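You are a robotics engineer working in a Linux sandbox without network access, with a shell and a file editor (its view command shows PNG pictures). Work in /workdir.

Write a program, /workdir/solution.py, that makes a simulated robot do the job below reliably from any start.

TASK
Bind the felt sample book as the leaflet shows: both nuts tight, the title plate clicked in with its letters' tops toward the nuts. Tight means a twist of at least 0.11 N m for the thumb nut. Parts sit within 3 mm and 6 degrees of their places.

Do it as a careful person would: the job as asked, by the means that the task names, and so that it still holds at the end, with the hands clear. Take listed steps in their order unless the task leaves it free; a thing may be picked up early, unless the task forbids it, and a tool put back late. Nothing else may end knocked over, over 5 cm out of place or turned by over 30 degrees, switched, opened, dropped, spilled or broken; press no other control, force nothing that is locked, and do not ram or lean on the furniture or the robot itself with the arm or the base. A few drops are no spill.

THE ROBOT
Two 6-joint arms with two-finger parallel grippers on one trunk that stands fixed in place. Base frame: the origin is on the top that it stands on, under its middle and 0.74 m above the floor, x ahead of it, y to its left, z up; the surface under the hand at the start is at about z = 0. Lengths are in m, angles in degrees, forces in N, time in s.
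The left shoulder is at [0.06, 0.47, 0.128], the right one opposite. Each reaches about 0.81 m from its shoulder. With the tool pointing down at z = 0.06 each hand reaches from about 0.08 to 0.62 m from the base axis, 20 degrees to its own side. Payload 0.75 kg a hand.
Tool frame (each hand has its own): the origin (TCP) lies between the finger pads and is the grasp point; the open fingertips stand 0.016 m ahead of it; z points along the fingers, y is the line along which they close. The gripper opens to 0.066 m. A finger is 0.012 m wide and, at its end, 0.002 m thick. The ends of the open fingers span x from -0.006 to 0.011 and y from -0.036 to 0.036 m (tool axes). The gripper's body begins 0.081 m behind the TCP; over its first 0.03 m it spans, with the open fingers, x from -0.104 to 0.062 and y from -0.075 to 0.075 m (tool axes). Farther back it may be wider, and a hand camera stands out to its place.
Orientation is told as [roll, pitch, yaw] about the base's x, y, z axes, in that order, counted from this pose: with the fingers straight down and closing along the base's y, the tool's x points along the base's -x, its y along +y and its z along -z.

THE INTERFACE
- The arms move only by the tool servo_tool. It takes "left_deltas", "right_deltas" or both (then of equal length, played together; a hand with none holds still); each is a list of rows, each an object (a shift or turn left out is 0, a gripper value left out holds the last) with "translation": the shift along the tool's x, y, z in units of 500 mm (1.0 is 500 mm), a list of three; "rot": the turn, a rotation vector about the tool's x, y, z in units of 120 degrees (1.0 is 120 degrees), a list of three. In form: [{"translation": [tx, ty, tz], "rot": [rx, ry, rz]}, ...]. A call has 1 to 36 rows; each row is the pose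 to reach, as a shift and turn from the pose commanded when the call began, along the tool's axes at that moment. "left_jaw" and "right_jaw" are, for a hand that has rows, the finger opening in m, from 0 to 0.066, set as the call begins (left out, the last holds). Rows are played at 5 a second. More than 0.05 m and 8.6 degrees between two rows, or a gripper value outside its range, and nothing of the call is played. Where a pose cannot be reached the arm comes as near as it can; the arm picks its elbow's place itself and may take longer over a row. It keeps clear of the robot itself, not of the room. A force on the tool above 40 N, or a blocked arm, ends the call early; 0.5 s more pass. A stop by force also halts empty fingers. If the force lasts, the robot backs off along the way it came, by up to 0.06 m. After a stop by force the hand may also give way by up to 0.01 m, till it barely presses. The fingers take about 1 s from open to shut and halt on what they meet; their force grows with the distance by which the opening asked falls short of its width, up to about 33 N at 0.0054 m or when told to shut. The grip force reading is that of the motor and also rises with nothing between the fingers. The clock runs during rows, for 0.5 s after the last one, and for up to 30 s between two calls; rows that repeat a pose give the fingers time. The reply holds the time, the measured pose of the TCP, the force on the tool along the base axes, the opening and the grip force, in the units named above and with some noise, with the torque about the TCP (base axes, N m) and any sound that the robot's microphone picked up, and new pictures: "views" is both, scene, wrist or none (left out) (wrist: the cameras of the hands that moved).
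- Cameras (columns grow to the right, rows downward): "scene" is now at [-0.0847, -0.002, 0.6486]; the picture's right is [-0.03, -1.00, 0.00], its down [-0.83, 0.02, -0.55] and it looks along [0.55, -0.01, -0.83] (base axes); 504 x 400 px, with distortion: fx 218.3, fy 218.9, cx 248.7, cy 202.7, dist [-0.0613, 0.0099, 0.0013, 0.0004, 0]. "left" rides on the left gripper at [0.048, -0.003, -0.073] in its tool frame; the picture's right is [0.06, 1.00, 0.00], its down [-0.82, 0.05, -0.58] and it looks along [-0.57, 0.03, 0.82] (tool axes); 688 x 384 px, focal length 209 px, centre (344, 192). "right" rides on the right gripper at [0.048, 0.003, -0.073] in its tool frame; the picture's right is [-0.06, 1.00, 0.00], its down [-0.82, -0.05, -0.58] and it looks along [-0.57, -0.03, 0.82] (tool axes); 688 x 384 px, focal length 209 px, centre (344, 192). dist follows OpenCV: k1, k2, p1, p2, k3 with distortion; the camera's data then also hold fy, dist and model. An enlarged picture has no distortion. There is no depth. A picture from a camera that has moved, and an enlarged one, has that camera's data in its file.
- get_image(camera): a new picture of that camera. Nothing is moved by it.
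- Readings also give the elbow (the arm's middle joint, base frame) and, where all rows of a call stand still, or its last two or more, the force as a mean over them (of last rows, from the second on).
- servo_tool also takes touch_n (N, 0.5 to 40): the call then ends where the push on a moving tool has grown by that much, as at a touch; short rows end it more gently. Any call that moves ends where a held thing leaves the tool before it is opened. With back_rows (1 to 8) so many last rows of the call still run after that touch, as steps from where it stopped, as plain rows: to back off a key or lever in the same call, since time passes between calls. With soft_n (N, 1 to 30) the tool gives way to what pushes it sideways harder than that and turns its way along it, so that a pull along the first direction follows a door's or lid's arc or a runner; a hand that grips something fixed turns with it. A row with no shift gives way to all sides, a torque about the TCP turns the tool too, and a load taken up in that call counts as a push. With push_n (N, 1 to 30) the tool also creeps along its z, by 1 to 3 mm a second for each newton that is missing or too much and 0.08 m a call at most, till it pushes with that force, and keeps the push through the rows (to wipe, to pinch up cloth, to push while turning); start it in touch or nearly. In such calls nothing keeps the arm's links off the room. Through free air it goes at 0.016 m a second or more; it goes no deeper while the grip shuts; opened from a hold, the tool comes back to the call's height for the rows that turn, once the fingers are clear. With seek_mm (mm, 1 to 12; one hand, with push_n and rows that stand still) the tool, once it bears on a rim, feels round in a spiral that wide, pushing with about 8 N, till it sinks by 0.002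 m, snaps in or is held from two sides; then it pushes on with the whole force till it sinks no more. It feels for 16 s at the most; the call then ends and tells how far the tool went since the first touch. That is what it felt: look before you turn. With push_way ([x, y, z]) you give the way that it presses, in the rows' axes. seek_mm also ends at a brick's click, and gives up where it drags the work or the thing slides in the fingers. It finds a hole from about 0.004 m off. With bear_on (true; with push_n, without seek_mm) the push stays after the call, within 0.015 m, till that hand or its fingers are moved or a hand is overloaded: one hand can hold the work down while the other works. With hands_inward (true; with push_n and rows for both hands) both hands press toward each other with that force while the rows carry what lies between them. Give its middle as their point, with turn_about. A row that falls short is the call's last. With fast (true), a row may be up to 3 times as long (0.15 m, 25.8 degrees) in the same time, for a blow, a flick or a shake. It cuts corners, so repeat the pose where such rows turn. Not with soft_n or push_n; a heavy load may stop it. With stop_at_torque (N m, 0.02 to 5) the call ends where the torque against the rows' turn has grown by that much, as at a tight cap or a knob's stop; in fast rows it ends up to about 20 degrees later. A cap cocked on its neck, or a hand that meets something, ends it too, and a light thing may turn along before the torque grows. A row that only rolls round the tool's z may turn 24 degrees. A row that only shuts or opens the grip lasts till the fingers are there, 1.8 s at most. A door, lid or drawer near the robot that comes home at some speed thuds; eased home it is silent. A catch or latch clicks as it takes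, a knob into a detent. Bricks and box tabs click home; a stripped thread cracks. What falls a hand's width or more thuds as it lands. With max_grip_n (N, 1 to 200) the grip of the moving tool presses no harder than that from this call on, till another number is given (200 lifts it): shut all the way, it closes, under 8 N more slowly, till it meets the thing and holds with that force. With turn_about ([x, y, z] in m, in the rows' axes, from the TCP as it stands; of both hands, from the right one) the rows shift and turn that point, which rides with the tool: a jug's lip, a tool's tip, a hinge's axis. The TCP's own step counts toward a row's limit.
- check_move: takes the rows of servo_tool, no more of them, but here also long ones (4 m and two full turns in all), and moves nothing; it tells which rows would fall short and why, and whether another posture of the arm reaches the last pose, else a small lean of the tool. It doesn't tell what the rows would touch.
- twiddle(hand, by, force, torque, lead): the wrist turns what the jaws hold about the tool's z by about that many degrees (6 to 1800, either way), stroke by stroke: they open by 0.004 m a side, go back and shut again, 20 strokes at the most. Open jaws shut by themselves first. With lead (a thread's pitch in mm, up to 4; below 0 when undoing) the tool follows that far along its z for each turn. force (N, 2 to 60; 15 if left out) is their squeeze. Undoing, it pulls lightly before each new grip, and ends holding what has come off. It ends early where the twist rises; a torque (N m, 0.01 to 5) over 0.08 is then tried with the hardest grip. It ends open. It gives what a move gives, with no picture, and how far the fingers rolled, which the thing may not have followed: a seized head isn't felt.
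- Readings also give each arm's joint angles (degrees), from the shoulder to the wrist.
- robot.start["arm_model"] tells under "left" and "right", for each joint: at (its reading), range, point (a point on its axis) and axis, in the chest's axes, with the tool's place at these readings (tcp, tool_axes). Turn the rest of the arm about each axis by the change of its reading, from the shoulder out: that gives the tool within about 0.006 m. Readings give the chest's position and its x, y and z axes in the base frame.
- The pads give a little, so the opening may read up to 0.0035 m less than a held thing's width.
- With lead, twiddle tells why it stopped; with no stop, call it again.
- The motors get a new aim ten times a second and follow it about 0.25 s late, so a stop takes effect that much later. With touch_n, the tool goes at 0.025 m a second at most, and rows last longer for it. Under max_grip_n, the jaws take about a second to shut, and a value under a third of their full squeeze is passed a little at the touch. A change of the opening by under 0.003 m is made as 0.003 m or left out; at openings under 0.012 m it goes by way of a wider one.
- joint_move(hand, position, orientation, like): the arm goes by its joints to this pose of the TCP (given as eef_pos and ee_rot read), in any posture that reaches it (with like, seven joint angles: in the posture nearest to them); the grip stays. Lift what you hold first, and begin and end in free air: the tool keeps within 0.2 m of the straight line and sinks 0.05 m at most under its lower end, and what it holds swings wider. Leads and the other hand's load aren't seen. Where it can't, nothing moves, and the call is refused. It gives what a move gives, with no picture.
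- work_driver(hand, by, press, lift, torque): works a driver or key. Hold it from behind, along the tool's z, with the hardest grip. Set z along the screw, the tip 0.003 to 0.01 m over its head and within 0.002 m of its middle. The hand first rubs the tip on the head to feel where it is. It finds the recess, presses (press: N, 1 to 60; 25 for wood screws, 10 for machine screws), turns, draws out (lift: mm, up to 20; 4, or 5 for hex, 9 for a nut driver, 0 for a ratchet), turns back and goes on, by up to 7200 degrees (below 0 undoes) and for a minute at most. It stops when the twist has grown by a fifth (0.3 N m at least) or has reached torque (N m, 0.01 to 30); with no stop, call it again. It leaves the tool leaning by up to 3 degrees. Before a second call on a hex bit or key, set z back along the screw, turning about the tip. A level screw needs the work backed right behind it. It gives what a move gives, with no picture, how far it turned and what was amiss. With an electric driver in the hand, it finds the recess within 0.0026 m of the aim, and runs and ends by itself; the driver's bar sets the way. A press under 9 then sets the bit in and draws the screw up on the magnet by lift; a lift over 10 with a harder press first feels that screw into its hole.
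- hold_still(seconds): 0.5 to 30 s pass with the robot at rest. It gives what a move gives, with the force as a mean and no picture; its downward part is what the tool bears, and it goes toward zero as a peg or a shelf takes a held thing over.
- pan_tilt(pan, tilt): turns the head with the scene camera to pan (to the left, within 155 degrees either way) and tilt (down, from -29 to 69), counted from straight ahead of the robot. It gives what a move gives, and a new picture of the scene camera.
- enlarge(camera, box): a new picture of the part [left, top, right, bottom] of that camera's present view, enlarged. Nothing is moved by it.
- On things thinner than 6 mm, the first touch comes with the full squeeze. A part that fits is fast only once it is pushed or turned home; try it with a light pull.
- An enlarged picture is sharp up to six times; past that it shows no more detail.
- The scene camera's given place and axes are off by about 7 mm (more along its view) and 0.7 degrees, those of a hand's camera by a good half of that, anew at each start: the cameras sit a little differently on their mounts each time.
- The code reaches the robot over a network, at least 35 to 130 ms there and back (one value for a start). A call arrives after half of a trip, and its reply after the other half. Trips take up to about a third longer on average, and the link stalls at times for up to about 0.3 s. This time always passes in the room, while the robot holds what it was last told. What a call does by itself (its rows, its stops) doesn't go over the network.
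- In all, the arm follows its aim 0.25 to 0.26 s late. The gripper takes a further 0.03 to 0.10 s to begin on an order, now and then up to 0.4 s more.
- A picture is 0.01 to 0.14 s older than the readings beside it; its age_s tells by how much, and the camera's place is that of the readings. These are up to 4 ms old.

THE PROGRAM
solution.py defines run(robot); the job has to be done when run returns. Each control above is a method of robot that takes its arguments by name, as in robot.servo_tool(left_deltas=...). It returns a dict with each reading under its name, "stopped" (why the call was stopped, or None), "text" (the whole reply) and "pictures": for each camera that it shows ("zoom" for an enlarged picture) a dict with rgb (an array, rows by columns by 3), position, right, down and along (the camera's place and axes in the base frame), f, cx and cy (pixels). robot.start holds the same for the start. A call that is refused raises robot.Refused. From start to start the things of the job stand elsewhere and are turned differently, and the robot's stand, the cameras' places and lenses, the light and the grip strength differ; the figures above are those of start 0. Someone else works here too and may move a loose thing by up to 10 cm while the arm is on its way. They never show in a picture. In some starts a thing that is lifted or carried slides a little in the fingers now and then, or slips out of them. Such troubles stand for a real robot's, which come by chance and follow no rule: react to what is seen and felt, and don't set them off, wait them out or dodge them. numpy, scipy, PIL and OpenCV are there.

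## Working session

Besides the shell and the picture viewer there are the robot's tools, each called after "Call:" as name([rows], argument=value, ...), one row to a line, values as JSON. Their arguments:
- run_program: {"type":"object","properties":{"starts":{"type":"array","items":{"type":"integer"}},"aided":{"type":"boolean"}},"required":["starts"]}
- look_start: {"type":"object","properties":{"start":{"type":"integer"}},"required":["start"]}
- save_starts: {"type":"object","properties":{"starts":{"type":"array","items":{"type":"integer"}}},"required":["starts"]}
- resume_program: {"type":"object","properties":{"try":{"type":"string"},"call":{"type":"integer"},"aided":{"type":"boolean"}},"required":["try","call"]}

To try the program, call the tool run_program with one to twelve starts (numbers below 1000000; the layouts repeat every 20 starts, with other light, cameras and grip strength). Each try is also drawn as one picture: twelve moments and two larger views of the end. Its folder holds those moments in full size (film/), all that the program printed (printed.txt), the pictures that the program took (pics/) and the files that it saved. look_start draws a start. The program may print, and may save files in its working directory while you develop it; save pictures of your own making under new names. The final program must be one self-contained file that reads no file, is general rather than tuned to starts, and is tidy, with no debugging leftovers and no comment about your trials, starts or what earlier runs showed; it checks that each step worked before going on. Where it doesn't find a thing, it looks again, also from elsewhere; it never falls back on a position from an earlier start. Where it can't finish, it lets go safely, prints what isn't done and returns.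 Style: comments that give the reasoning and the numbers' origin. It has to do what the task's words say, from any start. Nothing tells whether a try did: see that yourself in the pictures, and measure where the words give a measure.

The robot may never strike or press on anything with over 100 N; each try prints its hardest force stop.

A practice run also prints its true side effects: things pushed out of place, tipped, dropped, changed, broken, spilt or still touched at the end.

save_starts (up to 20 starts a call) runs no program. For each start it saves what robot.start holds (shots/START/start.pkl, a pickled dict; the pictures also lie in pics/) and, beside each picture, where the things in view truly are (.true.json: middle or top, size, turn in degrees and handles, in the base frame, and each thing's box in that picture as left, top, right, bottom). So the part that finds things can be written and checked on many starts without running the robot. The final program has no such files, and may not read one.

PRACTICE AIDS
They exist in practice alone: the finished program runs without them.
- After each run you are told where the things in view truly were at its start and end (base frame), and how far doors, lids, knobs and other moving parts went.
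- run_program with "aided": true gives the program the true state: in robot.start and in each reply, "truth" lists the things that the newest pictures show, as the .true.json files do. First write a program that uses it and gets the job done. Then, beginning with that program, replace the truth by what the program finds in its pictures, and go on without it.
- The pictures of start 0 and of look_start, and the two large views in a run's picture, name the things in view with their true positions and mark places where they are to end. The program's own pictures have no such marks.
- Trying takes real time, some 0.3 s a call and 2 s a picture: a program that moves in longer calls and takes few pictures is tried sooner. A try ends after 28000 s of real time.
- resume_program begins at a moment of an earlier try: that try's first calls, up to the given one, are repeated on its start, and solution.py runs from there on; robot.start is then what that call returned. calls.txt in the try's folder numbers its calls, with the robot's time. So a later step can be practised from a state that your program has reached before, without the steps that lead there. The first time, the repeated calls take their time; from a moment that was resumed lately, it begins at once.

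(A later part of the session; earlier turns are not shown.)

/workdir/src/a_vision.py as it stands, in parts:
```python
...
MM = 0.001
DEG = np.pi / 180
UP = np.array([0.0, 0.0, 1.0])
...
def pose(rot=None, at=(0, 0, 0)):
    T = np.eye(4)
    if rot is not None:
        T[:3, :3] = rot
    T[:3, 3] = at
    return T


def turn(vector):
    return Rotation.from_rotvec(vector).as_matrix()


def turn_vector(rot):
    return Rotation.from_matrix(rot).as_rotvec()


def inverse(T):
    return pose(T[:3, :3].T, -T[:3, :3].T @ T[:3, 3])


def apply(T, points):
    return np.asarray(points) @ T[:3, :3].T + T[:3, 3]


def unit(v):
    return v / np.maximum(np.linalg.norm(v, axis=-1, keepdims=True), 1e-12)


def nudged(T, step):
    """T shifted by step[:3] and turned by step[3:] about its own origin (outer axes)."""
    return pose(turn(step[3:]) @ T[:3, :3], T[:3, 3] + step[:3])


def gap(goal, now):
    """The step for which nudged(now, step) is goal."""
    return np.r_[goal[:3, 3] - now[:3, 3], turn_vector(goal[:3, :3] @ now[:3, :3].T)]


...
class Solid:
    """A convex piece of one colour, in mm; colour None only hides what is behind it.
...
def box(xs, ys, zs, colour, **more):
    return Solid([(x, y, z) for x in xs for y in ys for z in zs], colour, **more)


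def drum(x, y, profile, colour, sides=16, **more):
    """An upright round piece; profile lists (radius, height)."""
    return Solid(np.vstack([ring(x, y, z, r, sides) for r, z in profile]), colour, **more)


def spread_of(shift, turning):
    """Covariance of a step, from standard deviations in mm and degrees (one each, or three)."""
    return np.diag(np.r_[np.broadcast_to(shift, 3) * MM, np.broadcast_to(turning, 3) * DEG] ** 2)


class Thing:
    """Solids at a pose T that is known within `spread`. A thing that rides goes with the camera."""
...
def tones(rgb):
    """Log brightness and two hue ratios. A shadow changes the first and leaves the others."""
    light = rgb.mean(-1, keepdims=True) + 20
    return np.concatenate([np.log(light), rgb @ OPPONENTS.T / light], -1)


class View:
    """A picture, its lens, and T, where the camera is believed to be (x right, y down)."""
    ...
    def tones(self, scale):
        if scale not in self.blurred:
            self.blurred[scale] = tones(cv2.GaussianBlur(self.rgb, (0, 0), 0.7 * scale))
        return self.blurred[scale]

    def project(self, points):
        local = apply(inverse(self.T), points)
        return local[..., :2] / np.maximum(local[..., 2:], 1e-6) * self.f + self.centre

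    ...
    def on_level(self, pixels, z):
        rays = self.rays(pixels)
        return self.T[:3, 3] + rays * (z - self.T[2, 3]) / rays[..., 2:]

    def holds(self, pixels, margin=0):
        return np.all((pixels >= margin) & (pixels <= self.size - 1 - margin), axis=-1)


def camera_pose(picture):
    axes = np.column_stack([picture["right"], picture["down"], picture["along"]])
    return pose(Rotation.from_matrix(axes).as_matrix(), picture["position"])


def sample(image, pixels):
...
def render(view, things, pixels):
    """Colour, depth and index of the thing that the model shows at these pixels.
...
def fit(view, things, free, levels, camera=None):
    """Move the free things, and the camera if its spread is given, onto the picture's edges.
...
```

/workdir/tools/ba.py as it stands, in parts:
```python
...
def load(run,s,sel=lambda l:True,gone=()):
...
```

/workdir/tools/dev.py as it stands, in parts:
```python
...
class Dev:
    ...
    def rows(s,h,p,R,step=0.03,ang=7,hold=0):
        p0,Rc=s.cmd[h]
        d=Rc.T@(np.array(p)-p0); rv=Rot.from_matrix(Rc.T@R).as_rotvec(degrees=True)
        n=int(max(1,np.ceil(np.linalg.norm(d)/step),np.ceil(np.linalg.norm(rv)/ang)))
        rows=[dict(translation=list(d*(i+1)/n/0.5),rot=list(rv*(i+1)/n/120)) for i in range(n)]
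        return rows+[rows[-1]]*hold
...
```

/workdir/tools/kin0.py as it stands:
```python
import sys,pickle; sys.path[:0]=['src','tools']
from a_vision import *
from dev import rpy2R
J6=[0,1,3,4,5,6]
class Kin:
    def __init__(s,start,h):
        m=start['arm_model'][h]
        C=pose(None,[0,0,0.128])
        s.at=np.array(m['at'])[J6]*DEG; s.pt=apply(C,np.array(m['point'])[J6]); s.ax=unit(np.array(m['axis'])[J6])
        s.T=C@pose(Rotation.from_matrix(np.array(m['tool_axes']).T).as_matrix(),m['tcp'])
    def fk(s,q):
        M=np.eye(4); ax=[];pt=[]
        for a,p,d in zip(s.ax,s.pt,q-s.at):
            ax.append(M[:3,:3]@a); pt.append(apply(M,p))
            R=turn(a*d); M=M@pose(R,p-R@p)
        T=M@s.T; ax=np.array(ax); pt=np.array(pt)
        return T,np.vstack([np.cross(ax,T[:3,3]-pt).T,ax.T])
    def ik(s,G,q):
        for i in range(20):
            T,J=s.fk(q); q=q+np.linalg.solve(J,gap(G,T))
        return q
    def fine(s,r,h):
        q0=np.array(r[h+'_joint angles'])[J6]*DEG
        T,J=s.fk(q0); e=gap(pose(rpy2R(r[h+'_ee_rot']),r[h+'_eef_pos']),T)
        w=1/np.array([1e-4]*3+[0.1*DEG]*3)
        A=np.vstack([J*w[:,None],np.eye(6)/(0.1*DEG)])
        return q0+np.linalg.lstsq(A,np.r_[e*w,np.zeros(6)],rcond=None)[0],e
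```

View /workdir/pics/m.png

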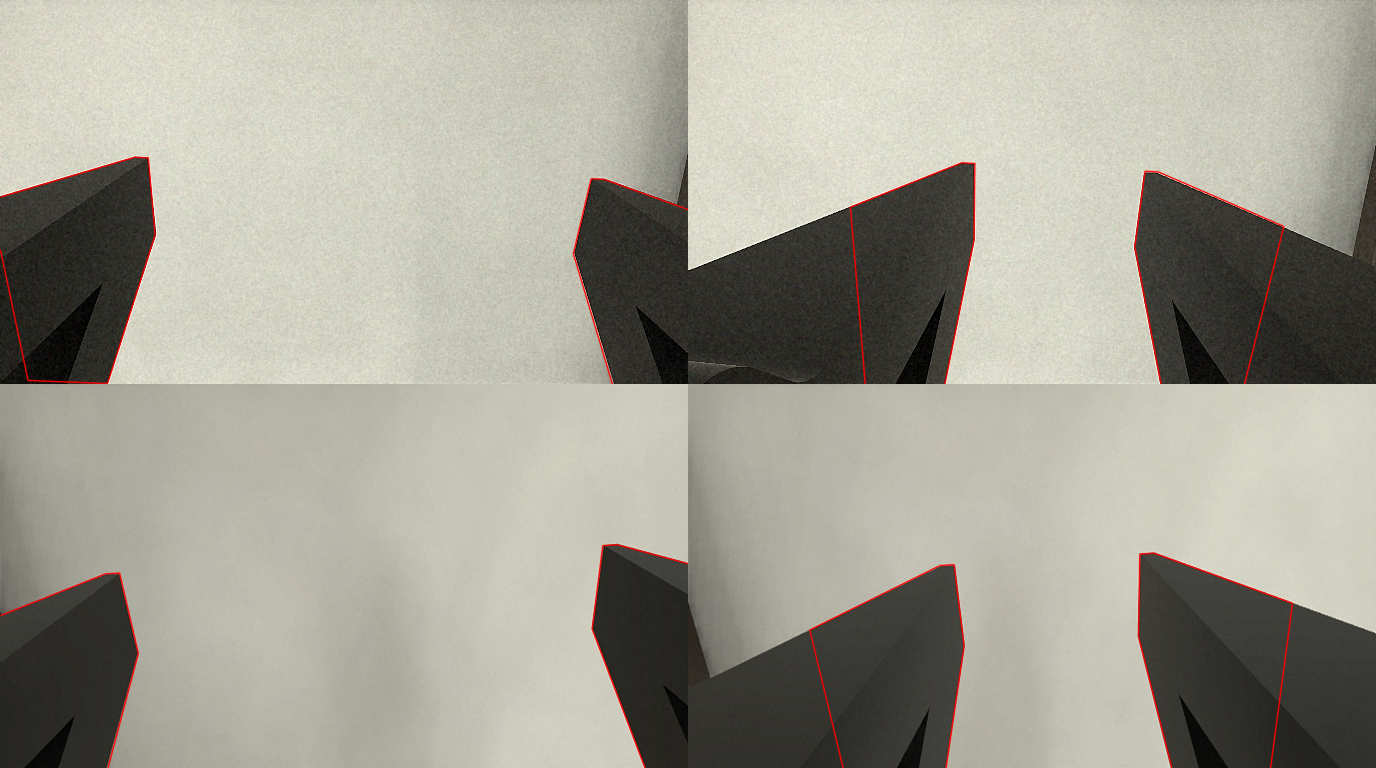

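```bash
cd /workdir; cat > src/b_kit.py <<'E'


# ---------------------------------------------------------------- the kit
# Sizes (mm) and colours were measured in close pictures of the kit. The board's axes:
# x away from the robot, y to the left, origin on the table under its middle. A part with
# holes has its origin on its underside, midway between the holes.

TABLE, BOARD, RIM, WOOD = (130, 130, 126), (78, 78, 76), (42, 38, 36), (108, 82, 54)
CARD, STRIP, BRASS, BLACK = (132, 131, 124), (96, 76, 52), (105, 76, 16), (20, 20, 20)
FELTS = {"green": (34, 82, 34), "blue": (28, 50, 112), "red": (112, 28, 26),
         "yellow": (140, 108, 18), "pink": (130, 72, 86)}  # in the leaflet's order
LEAF_PLACES = [(-72, 175), (108, -175), (108, 175), (-72, -175), (18, 175)]
SPACER_PLACES = [(-90, 335), (-90, -335), (90, 335), (0, -335), (0, 335)]
HOLES = [(0, 40, 3), (0, -40, 3)]
BOARD_TOP, RAIL_TOP, POST_TOP = 12 * MM, 20 * MM, 42 * MM  # the posts from the back's underside
RESTING = spread_of([0.3, 0.3, 0.15], [0.1, 0.1, 0.15])  # how far a thing at rest may be off


class Part(Thing):
    """A thing to be handled: gripped across `width` at `middle`, it adds `rise` to the stack."""

    def __init__(self, name, solids, T, middle, width, rise):
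        super().__init__(name, solids, T, RESTING)
        self.middle, self.width, self.rise = np.array(middle) * MM, width * MM, rise * MM


def board_solids():
    solids = [box((-600, 600), (-900, 900), (-10, 0), TABLE, edges=False),
              box((-140, 140), (-415, 415), (0, 12), RIM),
              box((-136, 136), (-415, 415), (11, 12.5), BOARD),
              # The leaflet stands behind the board and shades the table; neither is a landmark.
              box((141, 400), (-260, 260), (0, 0.5), None),
              Solid([(x, y, z) for x, z in ((158, 0), (168, 0), (358, 266), (348, 266)) for y in (-230, 230)], None)]
    for s in (-1, 1):
        for x, y in SPACER_PLACES:
            solids.append(box((x - 14, x + 14), (y + s * 46, y + s * 54), (12, 20), WOOD))
        solids.append(box((85, 115), (s * 12, s * 20), (12, 20), WOOD))
        solids.append(drum(35, s * 40, [(2, 12), (2, 19)], 0.8 * np.array(WOOD), sides=12))
        for t in (-1, 1):  # the corners of the nest
            solids.append(box((t * 28.3 - 60, t * 36 - 60), (s * 55.7, s * 77), (12, 15), WOOD))
            solids.append(box((t * 14.7 - 60, t * 36 - 60), (s * 69.3, s * 77), (12, 15), WOOD))
    return solids


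def leaf_solids(number, felt):
    return [box((-44, 8), (-57, 65), (0, 2.4), CARD, holes=HOLES),
            box((-41, -11), (-53, 61), (2, 4.7), felt),
            box((8 - 10.4 * number, -2.4 - 10.4 * number), (-68, -57), (0, 2.4), felt, edges=False)]


def cover_solids():
    frame = [box((-27 + s * 10, -27 + s * 12.4), (-29, 37), (2, 5.4), BRASS) for s in (-1, 1)]
    frame += [box((-39.4, -14.6), (4 + s * 30, 4 + s * 33), (2, 5.4), BRASS) for s in (-1, 1)]
    return [box((-44, 8), (-57, 65), (0, 3), (20, 54, 52), holes=HOLES)] + frame


def back_solids():
    posts = [drum(0, y, [(2.4, 4), (2.4, 41.3), (1.7, 42)], BRASS) for _, y, _ in HOLES]
    return [box((-46, 10), (-69, 69), (0, 4.6), (34, 36, 42))] + posts


def finger_solids(opening):
    """The fingers, from the middle of their ends: true to shape for 20 mm, masked beyond."""
    solids = []
    for s in (-1, 1):
        def level(z, xs, ys):
            return [(x, s * (opening / MM / 2 + y), z) for x in xs for y in ys]
        solids += [Solid(level(0, (-2.55, 7.55), (0, 1.55)) + level(-20, (-10.1, 11.3), (2.1, 10.6)), BLACK),
                   Solid(level(-15, (-9, 11), (1, 9)) + level(-80, (-38, 24), (5, 42)), None),
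                   Solid(level(-58, (-20, 27), (16, 110)) + level(-85, (-20, 27), (16, 110)), None)]
    return solids


class Kit:
    """Everything on the board, where it is believed to be."""

    def __init__(self, T):
        def at(x, y, z=RAIL_TOP / MM):
            return T @ pose(at=np.array([x, y, z]) * MM)
        self.board = Thing("board", board_solids(), T)
        self.back = Part("back cover", back_solids(), at(-42, 0, 12), (-18, 0, 0), 56, 4.6)
        self.pages = []  # bottom to top, as the leaflet shows them
        for number, (colour, felt) in enumerate(FELTS.items()):
            self.pages += [
                Part(f"{colour} leaf", leaf_solids(number, felt), at(*LEAF_PLACES[number]), (-18, 0, 0), 52, 2.4),
                Part(f"spacer {number + 1}", [box((-8, 8), (-57, 57), (0, 2.7), STRIP, holes=HOLES)],
                     at(*SPACER_PLACES[number]), (0, 0, 0), 16, 2.7)]
        self.cover = Part("front cover", cover_solids(), at(18, -175), (-18, 0, 0), 52, 3)
        self.pages.append(self.cover)
        self.plate = Part("title plate", [box((-10, 10), (-30, 30), (0, 6), (135, 135, 132))],
                          at(100, 0), (0, 0, 0), 20, 6)
        self.nuts = []

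    def things(self):
        return [self.board, self.back, *self.pages, self.plate, *self.nuts]
E
cat > src/c_arm.py <<'E'


# ---------------------------------------------------------------- an arm

JOINTS = [0, 1, 3, 4, 5, 6]  # the third of the seven readings is no joint
TIPS = pose(at=(0, 0, 16 * MM))  # "tool" below is the middle of the finger ends, 16 mm past the TCP
FINGERS_DOWN = np.diag([-1.0, 1.0, -1.0])
SUBSETS = [np.flatnonzero([k >> j & 1 for j in range(6)]) for k in range(1, 64)]

# What lies between an arm's readings and the truth, as standard deviations: the arm's
# stand, its joints' zeros, their flex per metre of lever, the camera's turn on its mount,
# and a rest that changes with the posture.
STAND, ZEROS, FLEX, MOUNT, REST = slice(0, 6), slice(6, 12), slice(12, 18), slice(18, 21), slice(21, 27)
REST_SPREAD = spread_of(0.9, 0.14)
ERROR_SPREAD = block_diag(spread_of([8, 8, 1.5], [0.2, 0.2, 0.8]),
                          np.diag((np.array([1.5, 1, 1, 3, 2.5, 3, 0.1, 2, 2, 2, 2, 0.1]) * DEG) ** 2),
                          np.eye(3) * (0.5 * DEG) ** 2, REST_SPREAD)

# Measured in free air: a joint hangs below its command by SAG per metre of lever, and friction
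# holds it STICKING + GRINDING * lever short of there. It lands within about SCATTER.
SAG = np.array([0, 2.1, 0.9, 0, 0, 0]) * DEG
STICKING = np.array([0.25, 0.3, 0.25, 0.22, 0.15, 0.2]) * DEG
GRINDING = np.array([0, 1.2, 0.7, 0, 0, 0]) * DEG
SCATTER = 0.17 * DEG


class Arm:
    """One arm. Poses are true ones: its pictures teach it how far off its readings are."""

    def __init__(self, robot, side):
        self.robot, self.side, self.sign = robot, side, 1 if side == "left" else -1
        start, model = robot.start, robot.start["arm_model"][side]
        chest = pose(np.transpose(start["chest axes"]), start["chest position"])
        self.home = np.array(model["at"])[JOINTS] * DEG
        self.limits = np.array(model["range"])[JOINTS] * DEG
        self.points = apply(chest, np.array(model["point"])[JOINTS])
        self.axes = unit(np.array(model["axis"])[JOINTS] @ chest[:3, :3].T)
        self.end = chest @ pose(np.transpose(model["tool_axes"]), model["tcp"])
        self.end[:3, :3] = turn(turn_vector(self.end[:3, :3]))
        self.errors, self.spread = np.zeros(len(ERROR_SPREAD)), ERROR_SPREAD.copy()
        self.trim = np.zeros((2, 6))  # learnt extra lead for each joint, going down and going up
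        self.held = self.grip = None
        self.read(start)
        self.looked_from, self.aim = self.q, self.q
        self.sent = self.chain(self.q)[0]
        self.eye = inverse(self.sent @ TIPS) @ camera_pose(start["pictures"][side])

    def chain(self, q):
        """The TCP as the robot reads it at these joint angles, and its Jacobian."""
        moved, axes, points = np.eye(4), np.empty((6, 3)), np.empty((6, 3))
        for j, rot in enumerate(turn(self.axes * (q - self.home)[:, None])):
            axes[j], points[j] = moved[:3, :3] @ self.axes[j], apply(moved, self.points[j])
            moved = moved @ pose(rot, self.points[j] - rot @ self.points[j])
        T = moved @ self.end
        return T, np.vstack([np.cross(axes, T[:3, 3] - points).T, axes.T])

    def read(self, reply):
        """The joints read to 0.1 degree; the TCP's reading refines them about fivefold."""
        self.reply, self.opening = reply, reply[f"{self.side}_opening"]
        q = np.array(reply[f"{self.side}_joint angles"])[JOINTS] * DEG
        rot = Rotation.from_euler("xyz", reply[f"{self.side}_ee_rot"], degrees=True).as_matrix()
        T, jacobian = self.chain(q)
        miss = gap(pose(rot @ FINGERS_DOWN, reply[f"{self.side}_eef_pos"]), T)
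        weight = 1 / np.repeat([MM, DEG], 3)
        self.q = q + np.linalg.lstsq(np.vstack([jacobian * weight[:, None], np.eye(6) / DEG]),
                                     np.r_[miss * weight, np.zeros(6)], rcond=None)[0]

    def tool(self, q=None, errors=None):
        q, errors = self.q if q is None else q, self.errors if errors is None else errors
        bent = q + errors[ZEROS] + errors[FLEX] * self.chain(q)[1][2]
        return nudged(nudged(np.eye(4), errors[STAND]) @ self.chain(bent)[0] @ TIPS, errors[REST])

    def camera(self, errors=None):
        errors = self.errors if errors is None else errors
        return self.tool(errors=errors) @ pose(turn(errors[MOUNT])) @ self.eye

    def camera_doubt(self):
        """How the camera's pose depends on the errors, and its spread before a new picture."""
        keep = np.ones(len(self.errors))
        keep[REST] = np.exp(-np.linalg.norm(self.q - self.looked_from) / (40 * DEG) - 0.01)
        self.errors, self.spread, self.looked_from = self.errors * keep, self.spread * np.outer(keep, keep), self.q
        self.spread[REST, REST] += REST_SPREAD * (1 - keep[-1] ** 2)
        now = self.camera()
        slopes = np.column_stack([gap(self.camera(self.errors + 1e-6 * e), now) / 1e-6 for e in np.eye(len(keep))])
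        return slopes, slopes @ self.spread @ slopes.T + spread_of(0.05, 0.02)

    def learn(self, slopes, before, seen_from, after):
        """A Kalman update from where a picture turned out to be taken."""
        gain = self.spread @ slopes.T @ np.linalg.inv(before)
        self.errors = self.errors + gain @ gap(seen_from, self.camera())
        self.spread = self.spread - gain @ (before - after) @ gain.T

    def slopes(self, q, point):
        """The Jacobian of a point that moves with the tool."""
        T, jacobian = self.chain(q + self.errors[ZEROS])
        jacobian[:3] += np.cross(jacobian[3:].T, point - T[:3, 3]).T
        return jacobian

    def solve(self, goal, q):
        """Joint angles near q that bring the tool to goal, or None if that is out of easy reach."""
        for _ in range(25):
            T = self.tool(q)
            step = np.linalg.lstsq(self.slopes(q, T[:3, 3]), gap(goal, T), rcond=1e-4)[0]
            q = q + step / max(1, np.abs(step).max() / 0.3)
            if np.abs(step).max() < 1e-4:
                inside = np.all((q > self.limits[:, 0] + 4 * DEG) & (q < self.limits[:, 1] - 4 * DEG))
                return q if inside and q[2] > STRETCHED else None
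        return None

    def command(self, q, way):
        """What to ask of the joints so that they get to q, moving each the given way (-1 to 1)."""
        lever = -self.chain(q)[1][2]
        lead = STICKING + GRINDING * np.abs(lever) + np.where(way > 0, self.trim[1], self.trim[0])
        return q - SAG * lever + way * lead + (1 - np.abs(way)) * (self.trim[1] - self.trim[0]) / 2

    def play(self, aims, jaw=None, **options):
        """Send joint commands as rows. Rows count from the last commanded pose, so that is tracked."""
        for first in range(0, len(aims), 36):
            poses = [self.chain(aim)[0] for aim in aims[first:first + 36]]
            steps = [inverse(self.sent) @ T for T in poses]
            options[f"{self.side}_deltas"] = [
                {"translation": (D[:3, 3] / 0.5).tolist(), "rot": (turn_vector(D[:3, :3]) / (120 * DEG)).tolist()}
                for D in steps]
            if jaw is not None:
                options[f"{self.side}_jaw"] = float(jaw)
            self.read(self.robot.servo_tool(**options))
            self.sent, self.aim = poses[-1], aims[first + len(poses) - 1]
            if self.reply["stopped"]:
                break
        return self.reply

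    def hold(self, rows=1, jaw=None, **options):
        return self.play([self.aim] * rows, jaw, **options)

    def resync(self):
        """A joint move is the one way to give the commanded pose outright; this one stays in place."""
        self.aim = self.command(self.q, np.zeros(6))
        self.sent = self.chain(self.aim)[0]
        angles = Rotation.from_matrix(self.sent[:3, :3] @ FINGERS_DOWN).as_euler("xyz", degrees=True)
        self.read(self.robot.joint_move(hand=self.side, position=self.sent[:3, 3].tolist(),
                                        orientation=angles.tolist()))

    def follow(self, path, touching=False, **options):
        """Lead the joints along a path, then ease off to where friction holds them best."""
        start, goal = self.q, path[-1]
        way = np.clip(np.diff([start, *path], axis=0) / (0.08 * DEG), -1, 1)
        aims = [self.command(q, w) for q, w in zip(path, way)]
        idle = np.all(np.array(path) == start, axis=0)
        aims = [np.where(idle, self.aim, aim) for aim in aims + aims[-1:] + [self.command(goal, 0 * goal)]]
        self.play(aims, **options)
        if not touching and not self.reply["stopped"]:
            for j in np.flatnonzero(np.abs(way[-1]) == 1):
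                up = int(way[-1, j] > 0)
                self.trim[up, j] = np.clip(self.trim[up, j] + 0.3 * (goal - self.q)[j] * way[-1, j],
                                           -STICKING[j], 2 * STICKING[j] + 0.5 * GRINDING[j])
        return self.reply

    def move(self, *goals, pace=25 * MM, **options):
        """Straight lines through the goals, at most `pace` and 6 degrees a row."""
        path, now = [self.q], self.tool()
        for goal in goals:
            step = gap(goal, now)
            count = int(max(np.linalg.norm(step[:3]) / pace, np.linalg.norm(step[3:]) / (6 * DEG))) + 1
            for k in range(1, count + 1):
                path.append(self.solve(nudged(now, step * k / count), path[-1]))
                if path[-1] is None:
                    raise Setback(f"the {self.side} arm cannot reach {goal[:3, 3].round(3)}")
            now = goal
        return self.follow(path[1:], **options)

    def nudge(self, goal, frame, leeway, **options):
        """One small step of tool @ frame toward goal, by the joints that leave the least error.

        Every joint that moves adds its scatter, so the long levers stay still where they can.
        """
        now = self.tool() @ frame
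        slopes, miss = self.slopes(self.q, now[:3, 3]) / leeway[:, None], gap(goal, now) / leeway
        best = None
        for subset in SUBSETS:
            part = slopes[:, subset]
            step = np.linalg.solve(part.T @ part + np.eye(len(subset)) / (4 * DEG) ** 2, part.T @ miss)
            cost = np.sum((part @ step - miss) ** 2) + np.sum(part ** 2) * SCATTER ** 2
            if best is None or cost < best[0]:
                best = cost, subset, step
        q = self.q.copy()
        q[best[1]] += best[2]
        return self.follow([q], **options)

    def settle(self, goal, frame, leeway, tries=12):
        """Nudge until within the leeway (shifts and turns about the base's axes)."""
        for _ in range(tries):
            if np.all(np.abs(gap(goal, self.tool() @ frame)) < leeway):
                return True
            self.nudge(goal, frame, leeway)
        return False


STRETCHED = 32 * DEG  # the elbow's reading when the wrist is at 0.596 of the 0.606 m it can reach


class Setback(Exception):
    """A step did not work out."""


def leeway_of(shift, turning):
    return np.sqrt(np.diag(spread_of(shift, turning)))
E
python - <<'E'
import sys; sys.path[:0]=['tools','src']
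from kin0 import *
st=pickle.load(open('shots/0/start.pkl','rb')); k=Kin(st,'left')
for e in (2,10,15,20,25,30,35,40,45,50,60,70):
    q=k.at.copy(); q[2]=e*DEG; T,J=k.fk(q); w=T[:3,3]-T[:3,2]*0.1997
    print(e,np.linalg.norm(w-[.06,.47,.128]).round(4))
for s in range(20):
    st=pickle.load(open(f'shots/{s}/start.pkl','rb'))
    print(s,st['chest position'],st['chest axes'],st['arm_model']['left']['point'][1],st['head pan, tilt'],st['left_eef_pos'],st['right_eef_pos'])
E
```

```text
2 0.6039
10 0.6058
15 0.6055
20 0.6041
25 0.6015
30 0.5977
35 0.5928
40 0.5868
45 0.5797
50 0.5715
60 0.5518
70 0.5279
0 [0.0001, 0.0001, 0.128] [[1.0, 0.0004, 0.0], [-0.0004, 1.0, 0.0], [0.0, 0.0, 1.0]] [0.06, 0.47, 0.0] [-1.5, 56.5] [0.3274, 0.1302, 0.2199] [0.3339, -0.112, 0.2197]
1 [-0.0, -0.0001, 0.128] [[1.0, 0.0, 0.0], [0.0, 1.0, 0.0], [0.0, 0.0, 1.0]] [0.06, 0.47, 0.0] [1.0, 58.4] [0.3346, 0.1116, 0.2557] [0.2686, -0.1063, 0.2771]
2 [-0.0001, -0.0001, 0.128] [[1.0, 0.0, 0.0], [0.0, 1.0, 0.0], [0.0, 0.0, 1.0]] [0.06, 0.47, 0.0] [5.4, 65.6] [0.3313, 0.1203, 0.2196] [0.3252, -0.1361, 0.2196]
3 [-0.0003, 0.0001, 0.128] [[1.0, 0.0, 0.0], [0.0, 1.0, 0.0], [0.0, 0.0, 1.0]] [0.06, 0.47, 0.0] [-4.2, 59.3] [0.3257, 0.1361, 0.2616] [0.3625, -0.2065, 0.2205]
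4 [0.0002, -0.0001, 0.1279] [[1.0, 0.0004, 0.0], [-0.0004, 1.0, 0.0], [0.0, 0.0, 1.0]] [0.06, 0.47, 0.0] [5.2, 57.9] [0.3173, 0.1545, 0.2412] [0.3466, -0.0669, 0.219]
5 [0.0002, -0.0001, 0.1281] [[1.0, 0.0, 0.0], [0.0, 1.0, 0.0], [0.0, 0.0, 1.0]] [0.06, 0.47, 0.0] [-3.2, 65.2] [0.3284, 0.128, 0.22] [0.3237, -0.1395, 0.2203]
6 [0.0, -0.0002, 0.128] [[1.0, 0.0004, 0.0], [-0.0004, 1.0, 0.0], [0.0, 0.0, 1.0]] [0.06, 0.47, 0.0] [-12.9, 45.3] [0.2813, 0.0646, 0.2711] [0.3204, -0.2686, 0.2626]
7 [0.0001, -0.0001, 0.1281] [[1.0, 0.0004, 0.0], [-0.0004, 1.0, 0.0], [0.0, 0.0, 1.0]] [0.06, 0.47, 0.0] [-0.1, 49.5] [0.3676, 0.1973, 0.2203] [0.3159, -0.1543, 0.2201]
8 [-0.0, -0.0001, 0.1279] [[1.0, 0.0, 0.0], [0.0, 1.0, 0.0], [0.0, 0.0, 1.0]] [0.06, 0.47, 0.0] [-9.6, 55.7] [0.3259, 0.1347, 0.2605] [0.3272, -0.1319, 0.2198]
9 [-0.0001, -0.0001, 0.1281] [[1.0, 0.0004, 0.0], [-0.0004, 1.0, 0.0], [0.0, 0.0, 1.0]] [0.06, 0.47, 0.0] [4.1, 63.2] [0.2726, 0.0943, 0.2783] [0.3199, -0.1486, 0.2204]
10 [-0.0001, 0.0, 0.1279] [[1.0, 0.0, 0.0], [0.0, 1.0, 0.0], [0.0, 0.0, 1.0]] [0.06, 0.47, 0.0] [-5.2, 62.4] [0.2856, 0.2089, 0.2935] [0.3473, -0.0654, 0.2191]
11 [-0.0001, 0.0001, 0.1279] [[1.0, 0.0, 0.0], [0.0, 1.0, 0.0], [0.0, 0.0, 1.0]] [0.06, 0.47, 0.0] [5.6, 60.0] [0.3492, 0.2281, 0.2209] [0.3435, -0.0804, 0.2192]
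12 [-0.0, -0.0001, 0.1277] [[1.0, 0.0, 0.0], [0.0, 1.0, 0.0], [0.0, 0.0, 1.0]] [0.06, 0.47, 0.0] [-1.3, 62.9] [0.3675, 0.197, 0.2197] [0.3257, -0.1344, 0.2199]
13 [-0.0001, -0.0, 0.1281] [[1.0, 0.0, 0.0], [0.0, 1.0, 0.0], [0.0, 0.0, 1.0]] [0.06, 0.47, 0.0] [-3.1, 57.7] [0.3329, 0.1151, 0.2193] [0.359, -0.2122, 0.2202]
14 [0.0001, 0.0001, 0.1279] [[1.0, 0.0004, 0.0], [-0.0004, 1.0, 0.0], [0.0, 0.0, 1.0]] [0.06, 0.47, 0.0] [2.2, 54.3] [0.3353, 0.1065, 0.2194] [0.3661, -0.1988, 0.2201]
15 [0.0002, 0.0001, 0.128] [[1.0, 0.0, 0.0], [0.0, 1.0, 0.0], [0.0, 0.0, 1.0]] [0.06, 0.47, 0.0] [3.2, 54.2] [0.2944, 0.1962, 0.308] [0.3311, -0.1197, 0.2196]
16 [0.0002, 0.0, 0.1281] [[1.0, 0.0, 0.0], [0.0, 1.0, 0.0], [0.0, 0.0, 1.0]] [0.06, 0.47, 0.0] [-3.0, 57.1] [0.3315, 0.1178, 0.2193] [0.3229, -0.1408, 0.2202]
17 [-0.0002, -0.0, 0.1279] [[1.0, 0.0004, 0.0], [-0.0004, 1.0, 0.0], [0.0, 0.0, 1.0]] [0.06, 0.47, 0.0] [-7.2, 65.2] [0.3367, 0.1052, 0.2193] [0.2919, -0.1996, 0.3081]
18 [-0.0, 0.0, 0.1278] [[1.0, 0.0004, 0.0], [-0.0004, 1.0, 0.0], [0.0, 0.0, 1.0]] [0.06, 0.47, 0.0] [8.3, 63.5] [0.3137, 0.1618, 0.2848] [0.3335, -0.115, 0.2428]
19 [0.0, -0.0, 0.128] [[1.0, 0.0004, 0.0], [-0.0004, 1.0, 0.0], [0.0, 0.0, 1.0]] [0.06, 0.47, 0.0] [1.7, 56.8] [0.3262, 0.1336, 0.2198] [0.3198, -0.1497, 0.2478]
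```

```bash
cd /workdir; cat >> src/a_vision.py <<'E'


def level_pose(at, yaw=0.0):
    return pose(turn(UP * yaw), at)


def from_above(centre, pixel, side):
    """An empty, square view straight down on a point from far up, x to the right."""
    return View({"rgb": np.zeros((side, side, 3)), "f": 5 / pixel, "cx": side / 2, "cy": side / 2},
                pose(np.diag([1.0, -1.0, -1.0]), centre + 5 * UP))


def all_pixels(view):
    return np.stack(np.meshgrid(*map(np.arange, view.size)), -1).astype(float)
E
cat > src/d_job.py <<'E'


# ---------------------------------------------------------------- the job

WIDE_OPEN = 0.066
PAD = np.array([2.5, 0, 0]) * MM  # the middle of a finger's end lies a little off the wrist's axis
TIPS_BOX = [258, 108, 430, 204]  # the part of a hand camera's picture that holds the finger ends


def find_board(view):
    """Slide and turn the pattern of the coloured parts over the table until the hues agree."""
    pixel = 4 * MM
    table = from_above(np.array([0.35, 0, 0.024]), pixel, 400)
    pixels = view.project(table.on_level(all_pixels(table), 0.024))
    hues = sample(view.tones(1), pixels)[..., 1:]
    hues = (hues - np.median(hues[view.holds(pixels)], axis=0)) * view.holds(pixels)[..., None]
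    model = from_above(np.array([0, 0, 0.024]), pixel, 220)
    pattern = np.nan_to_num(tones(render(model, Kit(np.eye(4)).things(), all_pixels(model))[0]))[..., 1:]
    pattern = (pattern - pattern.mean((0, 1))).astype(np.float32)
    found = []
    for yaw in np.arange(-90, 90, 1.5):
        turned = cv2.warpAffine(pattern, cv2.getRotationMatrix2D(tuple(model.centre), yaw, 1), tuple(model.size))
        _, score, _, corner = cv2.minMaxLoc(cv2.matchTemplate(hues.astype(np.float32), turned, cv2.TM_CCORR))
        found.append((score / np.sum(pattern ** 2), yaw, corner))
    score, yaw, corner = max(found)
    return level_pose(table.on_level(corner + model.centre, 0.024) * [1, 1, 0], yaw * DEG), score


def pointing(across, lean):
    """Tool axes for fingers that close along `across`, leaning so that the camera's side goes down."""
    return np.column_stack([np.cross(across, -UP), across, -UP]) @ turn([0, -lean, 0])


def raised(T, height):
    return pose(T[:3, :3], T[:3, 3] + height * UP)


class Binder:
    def __init__(self, robot):
        self.robot = robot
        self.arms = [Arm(robot, "left"), Arm(robot, "right")]
        self.kit = None

    def park(self, arm, **options):
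        """Over the bare table beside the trunk, out of the other arm's way and the head's view."""
        rest = pose(pointing(np.array([arm.sign, 0.0, 0]), 0), (0.14, arm.sign * 0.28, 0.15))
        arm.move(rest, pace=35 * MM, **options)

    def find_fingers(self, arm):
        """The camera sits differently at each start: find where the finger ends are in its view."""
        view = View(self.robot.enlarge(camera=arm.side, box=TIPS_BOX)["pictures"]["zoom"], arm.eye)
        fingers = Thing("fingers", finger_solids(arm.opening), np.eye(4), spread_of(3, 0.25))
        behind = Thing("table", [box((-300, 300), (-300, 300), (100, 110), TABLE, edges=False)], np.eye(4))
        edges, _ = fit(view, [fingers, behind], [fingers], [(5, 14), (2, 4), (1, 3)])
        arm.eye = inverse(fingers.T) @ arm.eye
        return edges.met.mean()

    def look(self, arm, *doubtful):
        """Take a picture with a hand's camera and correct the arm and the things by it."""
        picture = self.robot.get_image(camera=arm.side)["pictures"][arm.side]
        slopes, before = arm.camera_doubt()
        view = View(picture, arm.camera())
        things = self.kit.things() + [Thing("fingers", finger_solids(arm.opening), arm.tool(), rides=True)]
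        if arm.held:
            arm.held.T = arm.tool() @ arm.grip
        blur = view.f * np.sqrt(np.trace(before[3:, 3:]) + np.trace(before[:3, :3]) / 0.15 ** 2)  # pixels
        if blur > 2:
            scale = np.clip(blur / 4, 1, 5)
            fit(view, things, [], [(scale, 10), (scale / 2, 4)] if scale > 2 else [(scale, 8)], before)
        for thing in doubtful:
            fit(view, things, [thing], [(2, 8), (1, 4)])
        free = [t for t in things if t.spread is not None and view.holds(view.project(t.T[:3, 3]), -60)]
        first = view.T
        edges, after = fit(view, things, free, [(1, 4), (1, 2)], before)
        arm.learn(slopes, before, view.T, after[:6, :6])
        if arm.held:
            arm.grip = inverse(arm.tool()) @ arm.camera() @ inverse(view.T) @ arm.held.T
        self.note(arm, view, things, edges, blur)
        return {t: edges.met[edges.index == i] for i, t in enumerate(things)}

    def prepare(self):
        board, score = find_board(View(self.robot.start["pictures"]["scene"],
                                       camera_pose(self.robot.start["pictures"]["scene"])))
        print("board", board[:3, 3], turn_vector(board[:3, :3]) / DEG, score)
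        self.kit = Kit(board)
        for arm in self.arms:
            self.park(arm, jaw=0.045)
            arm.resync()
            print("fingers", self.find_fingers(arm), arm.eye[:3, 3] / MM)
        for arm in self.arms:
            for y, z in ((200, 170), (110, 110)):
                arm.move(board @ pose(pointing(np.array([arm.sign, 0.0, 0]), 0), np.array([-30, arm.sign * y, z]) * MM))
                self.look(arm)
            self.park(arm)

    def grip_for(self, arm, part, lean, depth):
        """The tool's pose in the part's axes: finger ends `depth` below its underside."""
        rot = pointing(np.array([arm.sign, 0.0, 0]), lean)
        return pose(rot, part.middle - depth * UP - rot @ PAD)

    def pick(self, arm, part, lean, depth):
        grip = self.grip_for(arm, part, lean, depth)
        arm.move(raised(part.T @ grip, 0.07), jaw=min(WIDE_OPEN, part.width + 0.016))
        self.look(arm)
        arm.move(raised(part.T @ grip, 0.012), pace=12 * MM)
        self.look(arm)
        print("settled", arm.settle(part.T @ grip, np.eye(4), leeway_of([1.5, 2.5, 0.8], [2, 1.5, 1])),
              gap(part.T @ grip, arm.tool()) / leeway_of(1, 1))
        self.look(arm)
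        arm.hold(1, jaw=0)
        print("shut", arm.opening, arm.reply[f"{arm.side}_gripper_force"], inverse(part.T) @ arm.tool()[:, 3] / MM)
        arm.held, arm.grip, part.rides = part, inverse(arm.tool()) @ part.T, True
        part.spread = spread_of(1.5, 1.5)
        self.look(arm, part)
        print("in grip", gap(inverse(arm.grip), grip) / leeway_of(1, 1))
        arm.move(raised(arm.tool(), 0.06), pace=12 * MM)
        self.look(arm, part)
        print("lifted", arm.opening, gap(inverse(arm.grip), grip) / leeway_of(1, 1))

    def thread(self, arm, part, height):
        top = self.kit.back.T @ pose(at=POST_TOP * UP)
        arm.move(raised(top, 0.02) @ inverse(arm.grip))
        self.look(arm, part)
        arm.settle(raised(top, 0.005), arm.grip, leeway_of(1.5, 1))
        self.look(arm, part)
        self.robot.enlarge(camera=arm.side, box=[229, 20, 459, 148])
        top = self.kit.back.T @ pose(at=POST_TOP * UP)
        def show(what):
            print(what, gap(arm.tool() @ arm.grip, top) / leeway_of(1, 1), arm.reply[f"{arm.side}_force"])
        print(arm.settle(raised(top, 0.002), arm.grip, leeway_of([0.45, 0.45, 1.2], [1.2, 2, 0.35]), tries=25))
        show("aligned")
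        arm.nudge(raised(top, -0.005), arm.grip, leeway_of([0.4, 0.4, 2], [2, 3, 0.3]), touching=True)
        show("engaged")
        self.look(arm, part)
        show("seen")
        self.robot.enlarge(camera=arm.side, box=[229, 20, 459, 148])
        if gap(arm.tool() @ arm.grip, top)[2] > -0.002:
            raise Setback("not on")
        arm.move(self.kit.back.T @ pose(at=(height + 0.003) * UP) @ inverse(arm.grip), pace=4 * MM, touching=True)
        show("down")
        self.look(arm, part)
        show("seen")
        arm.hold(3, jaw=part.width + 0.006)
        arm.held, part.rides, part.spread = None, False, spread_of(0.5, 0.5)
        part.T = self.kit.back.T @ pose(at=height * UP)
        arm.move(raised(arm.tool(), 0.06), pace=12 * MM)
        self.look(arm)
        print("lies", gap(part.T, self.kit.back.T @ pose(at=height * UP)) / leeway_of(1, 1))
        part.spread = RESTING


def run(robot):
    binder = Binder(robot)
    binder.prepare()
    height, last = binder.kit.back.rise, None
    for part in binder.kit.pages[:3]:
        arm = binder.arms[int((inverse(binder.kit.board.T) @ part.T)[1, 3] < 0)]
        if last not in (None, arm):
            binder.park(last)
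        print("==", part.name)
        binder.pick(arm, part, 12 * DEG, 1 * MM)
        binder.thread(arm, part, height)
        height, last = height + part.rise, arm
E
cat > tools/tail.py <<'E'


# ---- development only
import pickle as _pickle, time as _time, traceback as _tb
np.set_printoptions(suppress=True, precision=2, linewidth=200)
_LOG, _LOOKS = [], []
def _overlay(view, E, S=1.5, gain=1.6):
    im = cv2.resize(np.clip(view.rgb * gain, 0, 255).astype('u1'), None, fx=S, fy=S, interpolation=cv2.INTER_LINEAR)
    for a, n, o, m, p in zip(E.pixels, E.normal, E.offsets, E.miss, E.peak):
        a = a + n * (o - m)
        pt = lambda q: tuple(np.round(((q + 0.5) * S - 0.5) * 16).astype(int))
        c = (255, 0, 0) if p < 0.7 else (0, 255, 255) if abs(m) < 0.5 else (255, 0, 255)
        cv2.circle(im, pt(a), 14, c, -1, cv2.LINE_AA, 4)
        if p >= 0.7: cv2.line(im, pt(a), pt(a + n * m * 4), c, 1, cv2.LINE_AA, 4)
    return im
def _note(self, arm, view, things, edges, blur):
    n = len(_LOOKS)
    print(f"  look {n} call {len(_LOG)} {arm.side} blur {blur:.1f} met {edges.met.mean():.2f} of {len(edges.met)}",
          *[f"{t.name}:{edges.met[edges.index == i].sum()}/{(edges.index == i).sum()}" for i, t in enumerate(things) if t is arm.held or t is self.kit.back or t in self.kit.nuts])
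    cv2.imwrite(f"look{n:03d}.jpg", _overlay(view, edges)[..., ::-1], [cv2.IMWRITE_JPEG_QUALITY, 88])
    _LOOKS.append(dict(call=len(_LOG), side=arm.side, q=arm.q, T=view.T, f=view.f, errors=arm.errors, eye=arm.eye, tool=arm.tool(), opening=arm.opening,
                       things={t.name: t.T for t in things}, held=arm.held and arm.held.name))
Binder.note = _note
class _Logged:
    def __init__(s, robot): s._r = robot; s.start = robot.start; s.Refused = robot.Refused
    def __getattr__(s, name):
        def call(**k):
            r = getattr(s._r, name)(**k)
            _LOG.append((name, k, {a: b for a, b in r.items() if a != "pictures"}))
            if r.get("stopped"): print("  STOPPED", len(_LOG), name, r["stopped"])
            return r
        return call
_MOVES = []
_follow = Arm.follow
def _logged_follow(self, path, touching=False, **o):
    q0, trim = self.q, self.trim.copy()
    r = _follow(self, path, touching, **o)
    _MOVES.append((self.side, q0, np.array(path), self.q, trim, touching, self.chain(path[-1])[1][2], len(_LOG)))
    return r
Arm.follow = _logged_follow
_run = run
def run(robot):
    t = _time.time()
    try:
        _run(_Logged(robot))
    except Exception:
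        print(_tb.format_exc()[-1500:])
    _pickle.dump(dict(log=_LOG, looks=_LOOKS, moves=_MOVES), open("log.pkl", "wb"))
    print("real", round(_time.time() - t), "cpu", round(_time.process_time()))
E
cat > build.sh <<'E'
#!/bin/bash
cd /workdir
cat src/a_vision.py src/b_kit.py src/c_arm.py src/d_job.py > solution.py
if [ "$1" != final ]; then cat tools/tail.py $1 >> solution.py; fi
python -m py_compile solution.py
E
chmod +x build.sh; ./build.sh; cat > tools/t11.py <<'E'
import sys; sys.path.insert(0,'.')
from solution import *
import pickle,json,time
for s in range(20):
    st=pickle.load(open(f'shots/{s}/start.pkl','rb')); p=st['pictures']['scene']; t=time.time()
    B,sc=find_board(View(p,camera_pose(p)))
    d=json.load(open(f'shots/{s}/pics/000_scene.true.json')); c=[t for t in d['things'] if 'board' in t['name']][0]['centre']
    print(s,(B[:3,3]-c)[:2]*1000,turn_vector(B[:3,:3])[2]/DEG,round(sc,2),round(time.time()-t,1))
E
python tools/t11.py
```

```text
0 [  5. -10.] -1.5 0.59 0.9
1 [-11.  -6.] 0.0 0.65 0.9
2 [-19.  -2.] 0.0 0.6 0.9
3 [-3.  6.] 0.0 0.62 0.9
4 [-27.  -4.] 0.0 0.64 1.0
5 [ -3. -18.] 0.0 0.64 0.9
6 [1. 0.] 0.0 0.63 0.9
7 [ 9. -6.] 0.0 0.67 0.9
8 [9. 2.] 0.0 0.61 0.9
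9 [1. 2.] 0.0 0.63 0.9
10 [ 1. -8.] 0.0 0.61 0.9
11 [-11. -16.] 0.0 0.6 0.9
12 [-7. -6.] 0.0 0.61 0.9
13 [-11.  -2.] 0.0 0.63 0.9
14 [13. -8.] 0.0 0.65 1.0
15 [11.  0.] 0.0 0.65 0.9
16 [  1. -14.] 0.0 0.7 0.9
17 [17. 12.] 0.0 0.64 0.9
18 [-23.   4.] 0.0 0.62 0.9
19 [13. -6.] 0.0 0.67 1.0
```

```bash
cd /workdir; sed -i 's/spread_of(\[8, 8, 1.5\], \[0.2, 0.2, 0.8\])/spread_of([14, 12, 1.5], [0.2, 0.2, 1])/' src/c_arm.py; ./build.sh
```

```text
(no output)
```

Call:
run_program(starts=[0])

```text
start 0: the program ran to its end; ended at 134 s after 112 calls; force stops 0; side effects: none; picture: runs/010_start0/film.png
truly, at the start (base frame, m): green sample leaf middle [0.275, 0.164, 0.022], turned -90.0 degrees; spacer strip middle [0.275, 0.325, 0.022], turned -90.0 degrees; blue sample leaf middle [0.455, -0.186, 0.022], turned -90.0 degrees; spacer strip middle [0.365, 0.325, 0.022], turned -90.0 degrees; red sample leaf middle [0.455, 0.164, 0.022], turned -90.0 degrees; spacer strip middle [0.455, 0.325, 0.022], turned -90.0 degrees; yellow sample leaf middle [0.275, -0.186, 0.022], turned -90.0 degrees; spacer strip middle [0.275, -0.345, 0.022], turned -90.0 degrees; pink sample leaf middle [0.365, 0.164, 0.022], turned -90.0 degrees; spacer strip middle [0.365, -0.345, 0.022], turned -90.0 degrees; front cover middle [0.365, -0.181, 0.023], turned -90.0 degrees; thumb nut middle [0.43, 0.059, 0.019], turned 75.0 degrees; thumb nut middle [0.388, 0.02, 0.019], turned -176.0 degrees; title plate middle [0.465, -0.01, 0.023], turned -90.0 degrees; back cover middle [0.305, -0.01, 0.033], turned -90.0 degrees; sample book kit board middle [0.365, -0.01, 0.01], turned -90.0 degrees
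truly, at the end (base frame, m): green sample leaf middle [0.303, -0.01, 0.019], turned -90.0 degrees; spacer strip middle [0.322, -0.009, 0.021], turned -90.0 degrees; blue sample leaf middle [0.304, -0.011, 0.024], turned -90.0 degrees; spacer strip middle [0.365, 0.325, 0.022], turned -90.0 degrees; red sample leaf middle [0.455, 0.164, 0.022], turned -90.0 degrees; spacer strip middle [0.455, 0.325, 0.022], turned -90.0 degrees; yellow sample leaf middle [0.275, -0.186, 0.022], turned -90.0 degrees; spacer strip middle [0.275, -0.345, 0.022], turned -90.0 degrees; pink sample leaf middle [0.365, 0.164, 0.022], turned -90.0 degrees; spacer strip middle [0.365, -0.345, 0.022], turned -90.0 degrees; front cover middle [0.365, -0.181, 0.023], turned -90.0 degrees; thumb nut middle [0.43, 0.059, 0.019], turned 75.0 degrees; thumb nut middle [0.388, 0.02, 0.019], turned -176.0 degrees; title plate middle [0.465, -0.01, 0.023], turned -90.0 degrees; back cover middle [0.304, -0.009, 0.033], turned -90.0 degrees; sample book kit board middle [0.365, -0.01, 0.01], turned -90.0 degrees
1  0.61 -0.85 -1.35  0.45]
  look 16 call 61 left blur 1.0 met 0.72 of 380 back cover:7/7
shut 0.0148 32.9 [   0.39   -2.31   -0.87 1000.  ]
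  look 17 call 63 left blur 0.5 met 0.73 of 332 back cover:6/6 spacer 1:57/81
in grip [-0.3  -0.09 -1.48 -0.25  1.58 -0.46]
  look 18 call 65 left blur 2.0 met 0.78 of 437 back cover:6/6 spacer 1:85/100
lifted 0.0148 [-0.07  0.78  0.08  0.87  1.27 -0.28]
  look 19 call 67 left blur 2.9 met 0.96 of 355 back cover:31/31 spacer 1:87/93
  look 20 call 70 left blur 1.2 met 0.95 of 383 back cover:32/33 spacer 1:80/89
True
aligned [0.36 0.05 2.6  0.54 0.35 0.04] [1.3, -1.6, 0.8]
engaged [ 0.28  0.1  -2.52  0.72  0.44  0.09] [1.9, -3.4, 0.7]
  look 21 call 75 left blur 0.9 met 0.93 of 388 back cover:34/37 spacer 1:72/84
seen [ 0.27  0.24 -2.35  1.1   0.23  0.04] [1.9, -3.4, 0.7]
down [ -0.7    0.13 -33.53   0.29  -0.05  -0.01] [-0.5, -0.1, 0.7]
  look 22 call 78 left blur 1.5 met 0.81 of 483 back cover:80/105 spacer 1:41/89
seen [ -0.92  -0.19 -32.94   0.04   0.38  -0.23] [-0.5, -0.1, 0.7]
  look 23 call 81 left blur 1.7 met 0.93 of 457 back cover:79/83
lies [-0.06 -0.04  0.22  0.25 -0.07  0.1 ]
== blue leaf
  look 24 call 84 right blur 3.9 met 0.95 of 538 back cover:2/2
  look 25 call 86 right blur 1.9 met 0.86 of 495 back cover:0/0
settled True [-0.01 -0.02 -0.64 -0.74  1.4  -0.01]
  look 26 call 88 right blur 1.3 met 0.84 of 473 back cover:0/0
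shut 0.0508 33.1 [ -17.72    1.57    0.43 1000.  ]
  look 27 call 90 right blur 0.7 met 0.83 of 462 back cover:0/0 blue leaf:213/228
in grip [ 0.06 -0.7   0.54  0.73 -0.77  0.06]
  look 28 call 92 right blur 1.8 met 0.90 of 470 back cover:0/0 blue leaf:155/181
lifted 0.0508 [ 0.08 -0.75  0.87  0.61 -1.87  0.08]
  look 29 call 94 right blur 3.4 met 0.91 of 411 back cover:0/0 blue leaf:191/223
  look 30 call 96 right blur 1.2 met 0.91 of 422 back cover:0/3 blue leaf:195/218
True
aligned [-0.1   0.25  1.82 -0.94 -0.63  0.23] [0.5, 0.7, 0.5]
engaged [ 0.01  0.6  -4.27 -1.49 -0.25  0.04] [-3.4, -5.5, -1.5]
  look 31 call 106 right blur 1.0 met 0.89 of 417 back cover:2/7 blue leaf:185/214
seen [ 0.17  0.4  -4.22 -1.51 -0.28  0.04] [-3.4, -5.5, -1.5]
down [ -0.05   0.27 -30.1   -0.02   0.23   0.08] [-0.6, -0.5, -0.7]
  look 32 call 109 right blur 1.5 met 0.93 of 426 back cover:31/40 blue leaf:192/198
seen [ -0.2    0.16 -30.55   0.04   0.15   0.11] [-0.6, -0.5, -0.7]
  look 33 call 112 right blur 1.7 met 0.98 of 441 back cover:66/70
lies [-0.13  0.07  0.4   0.04 -0.73  0.1 ]
real 98 cpu 11
```

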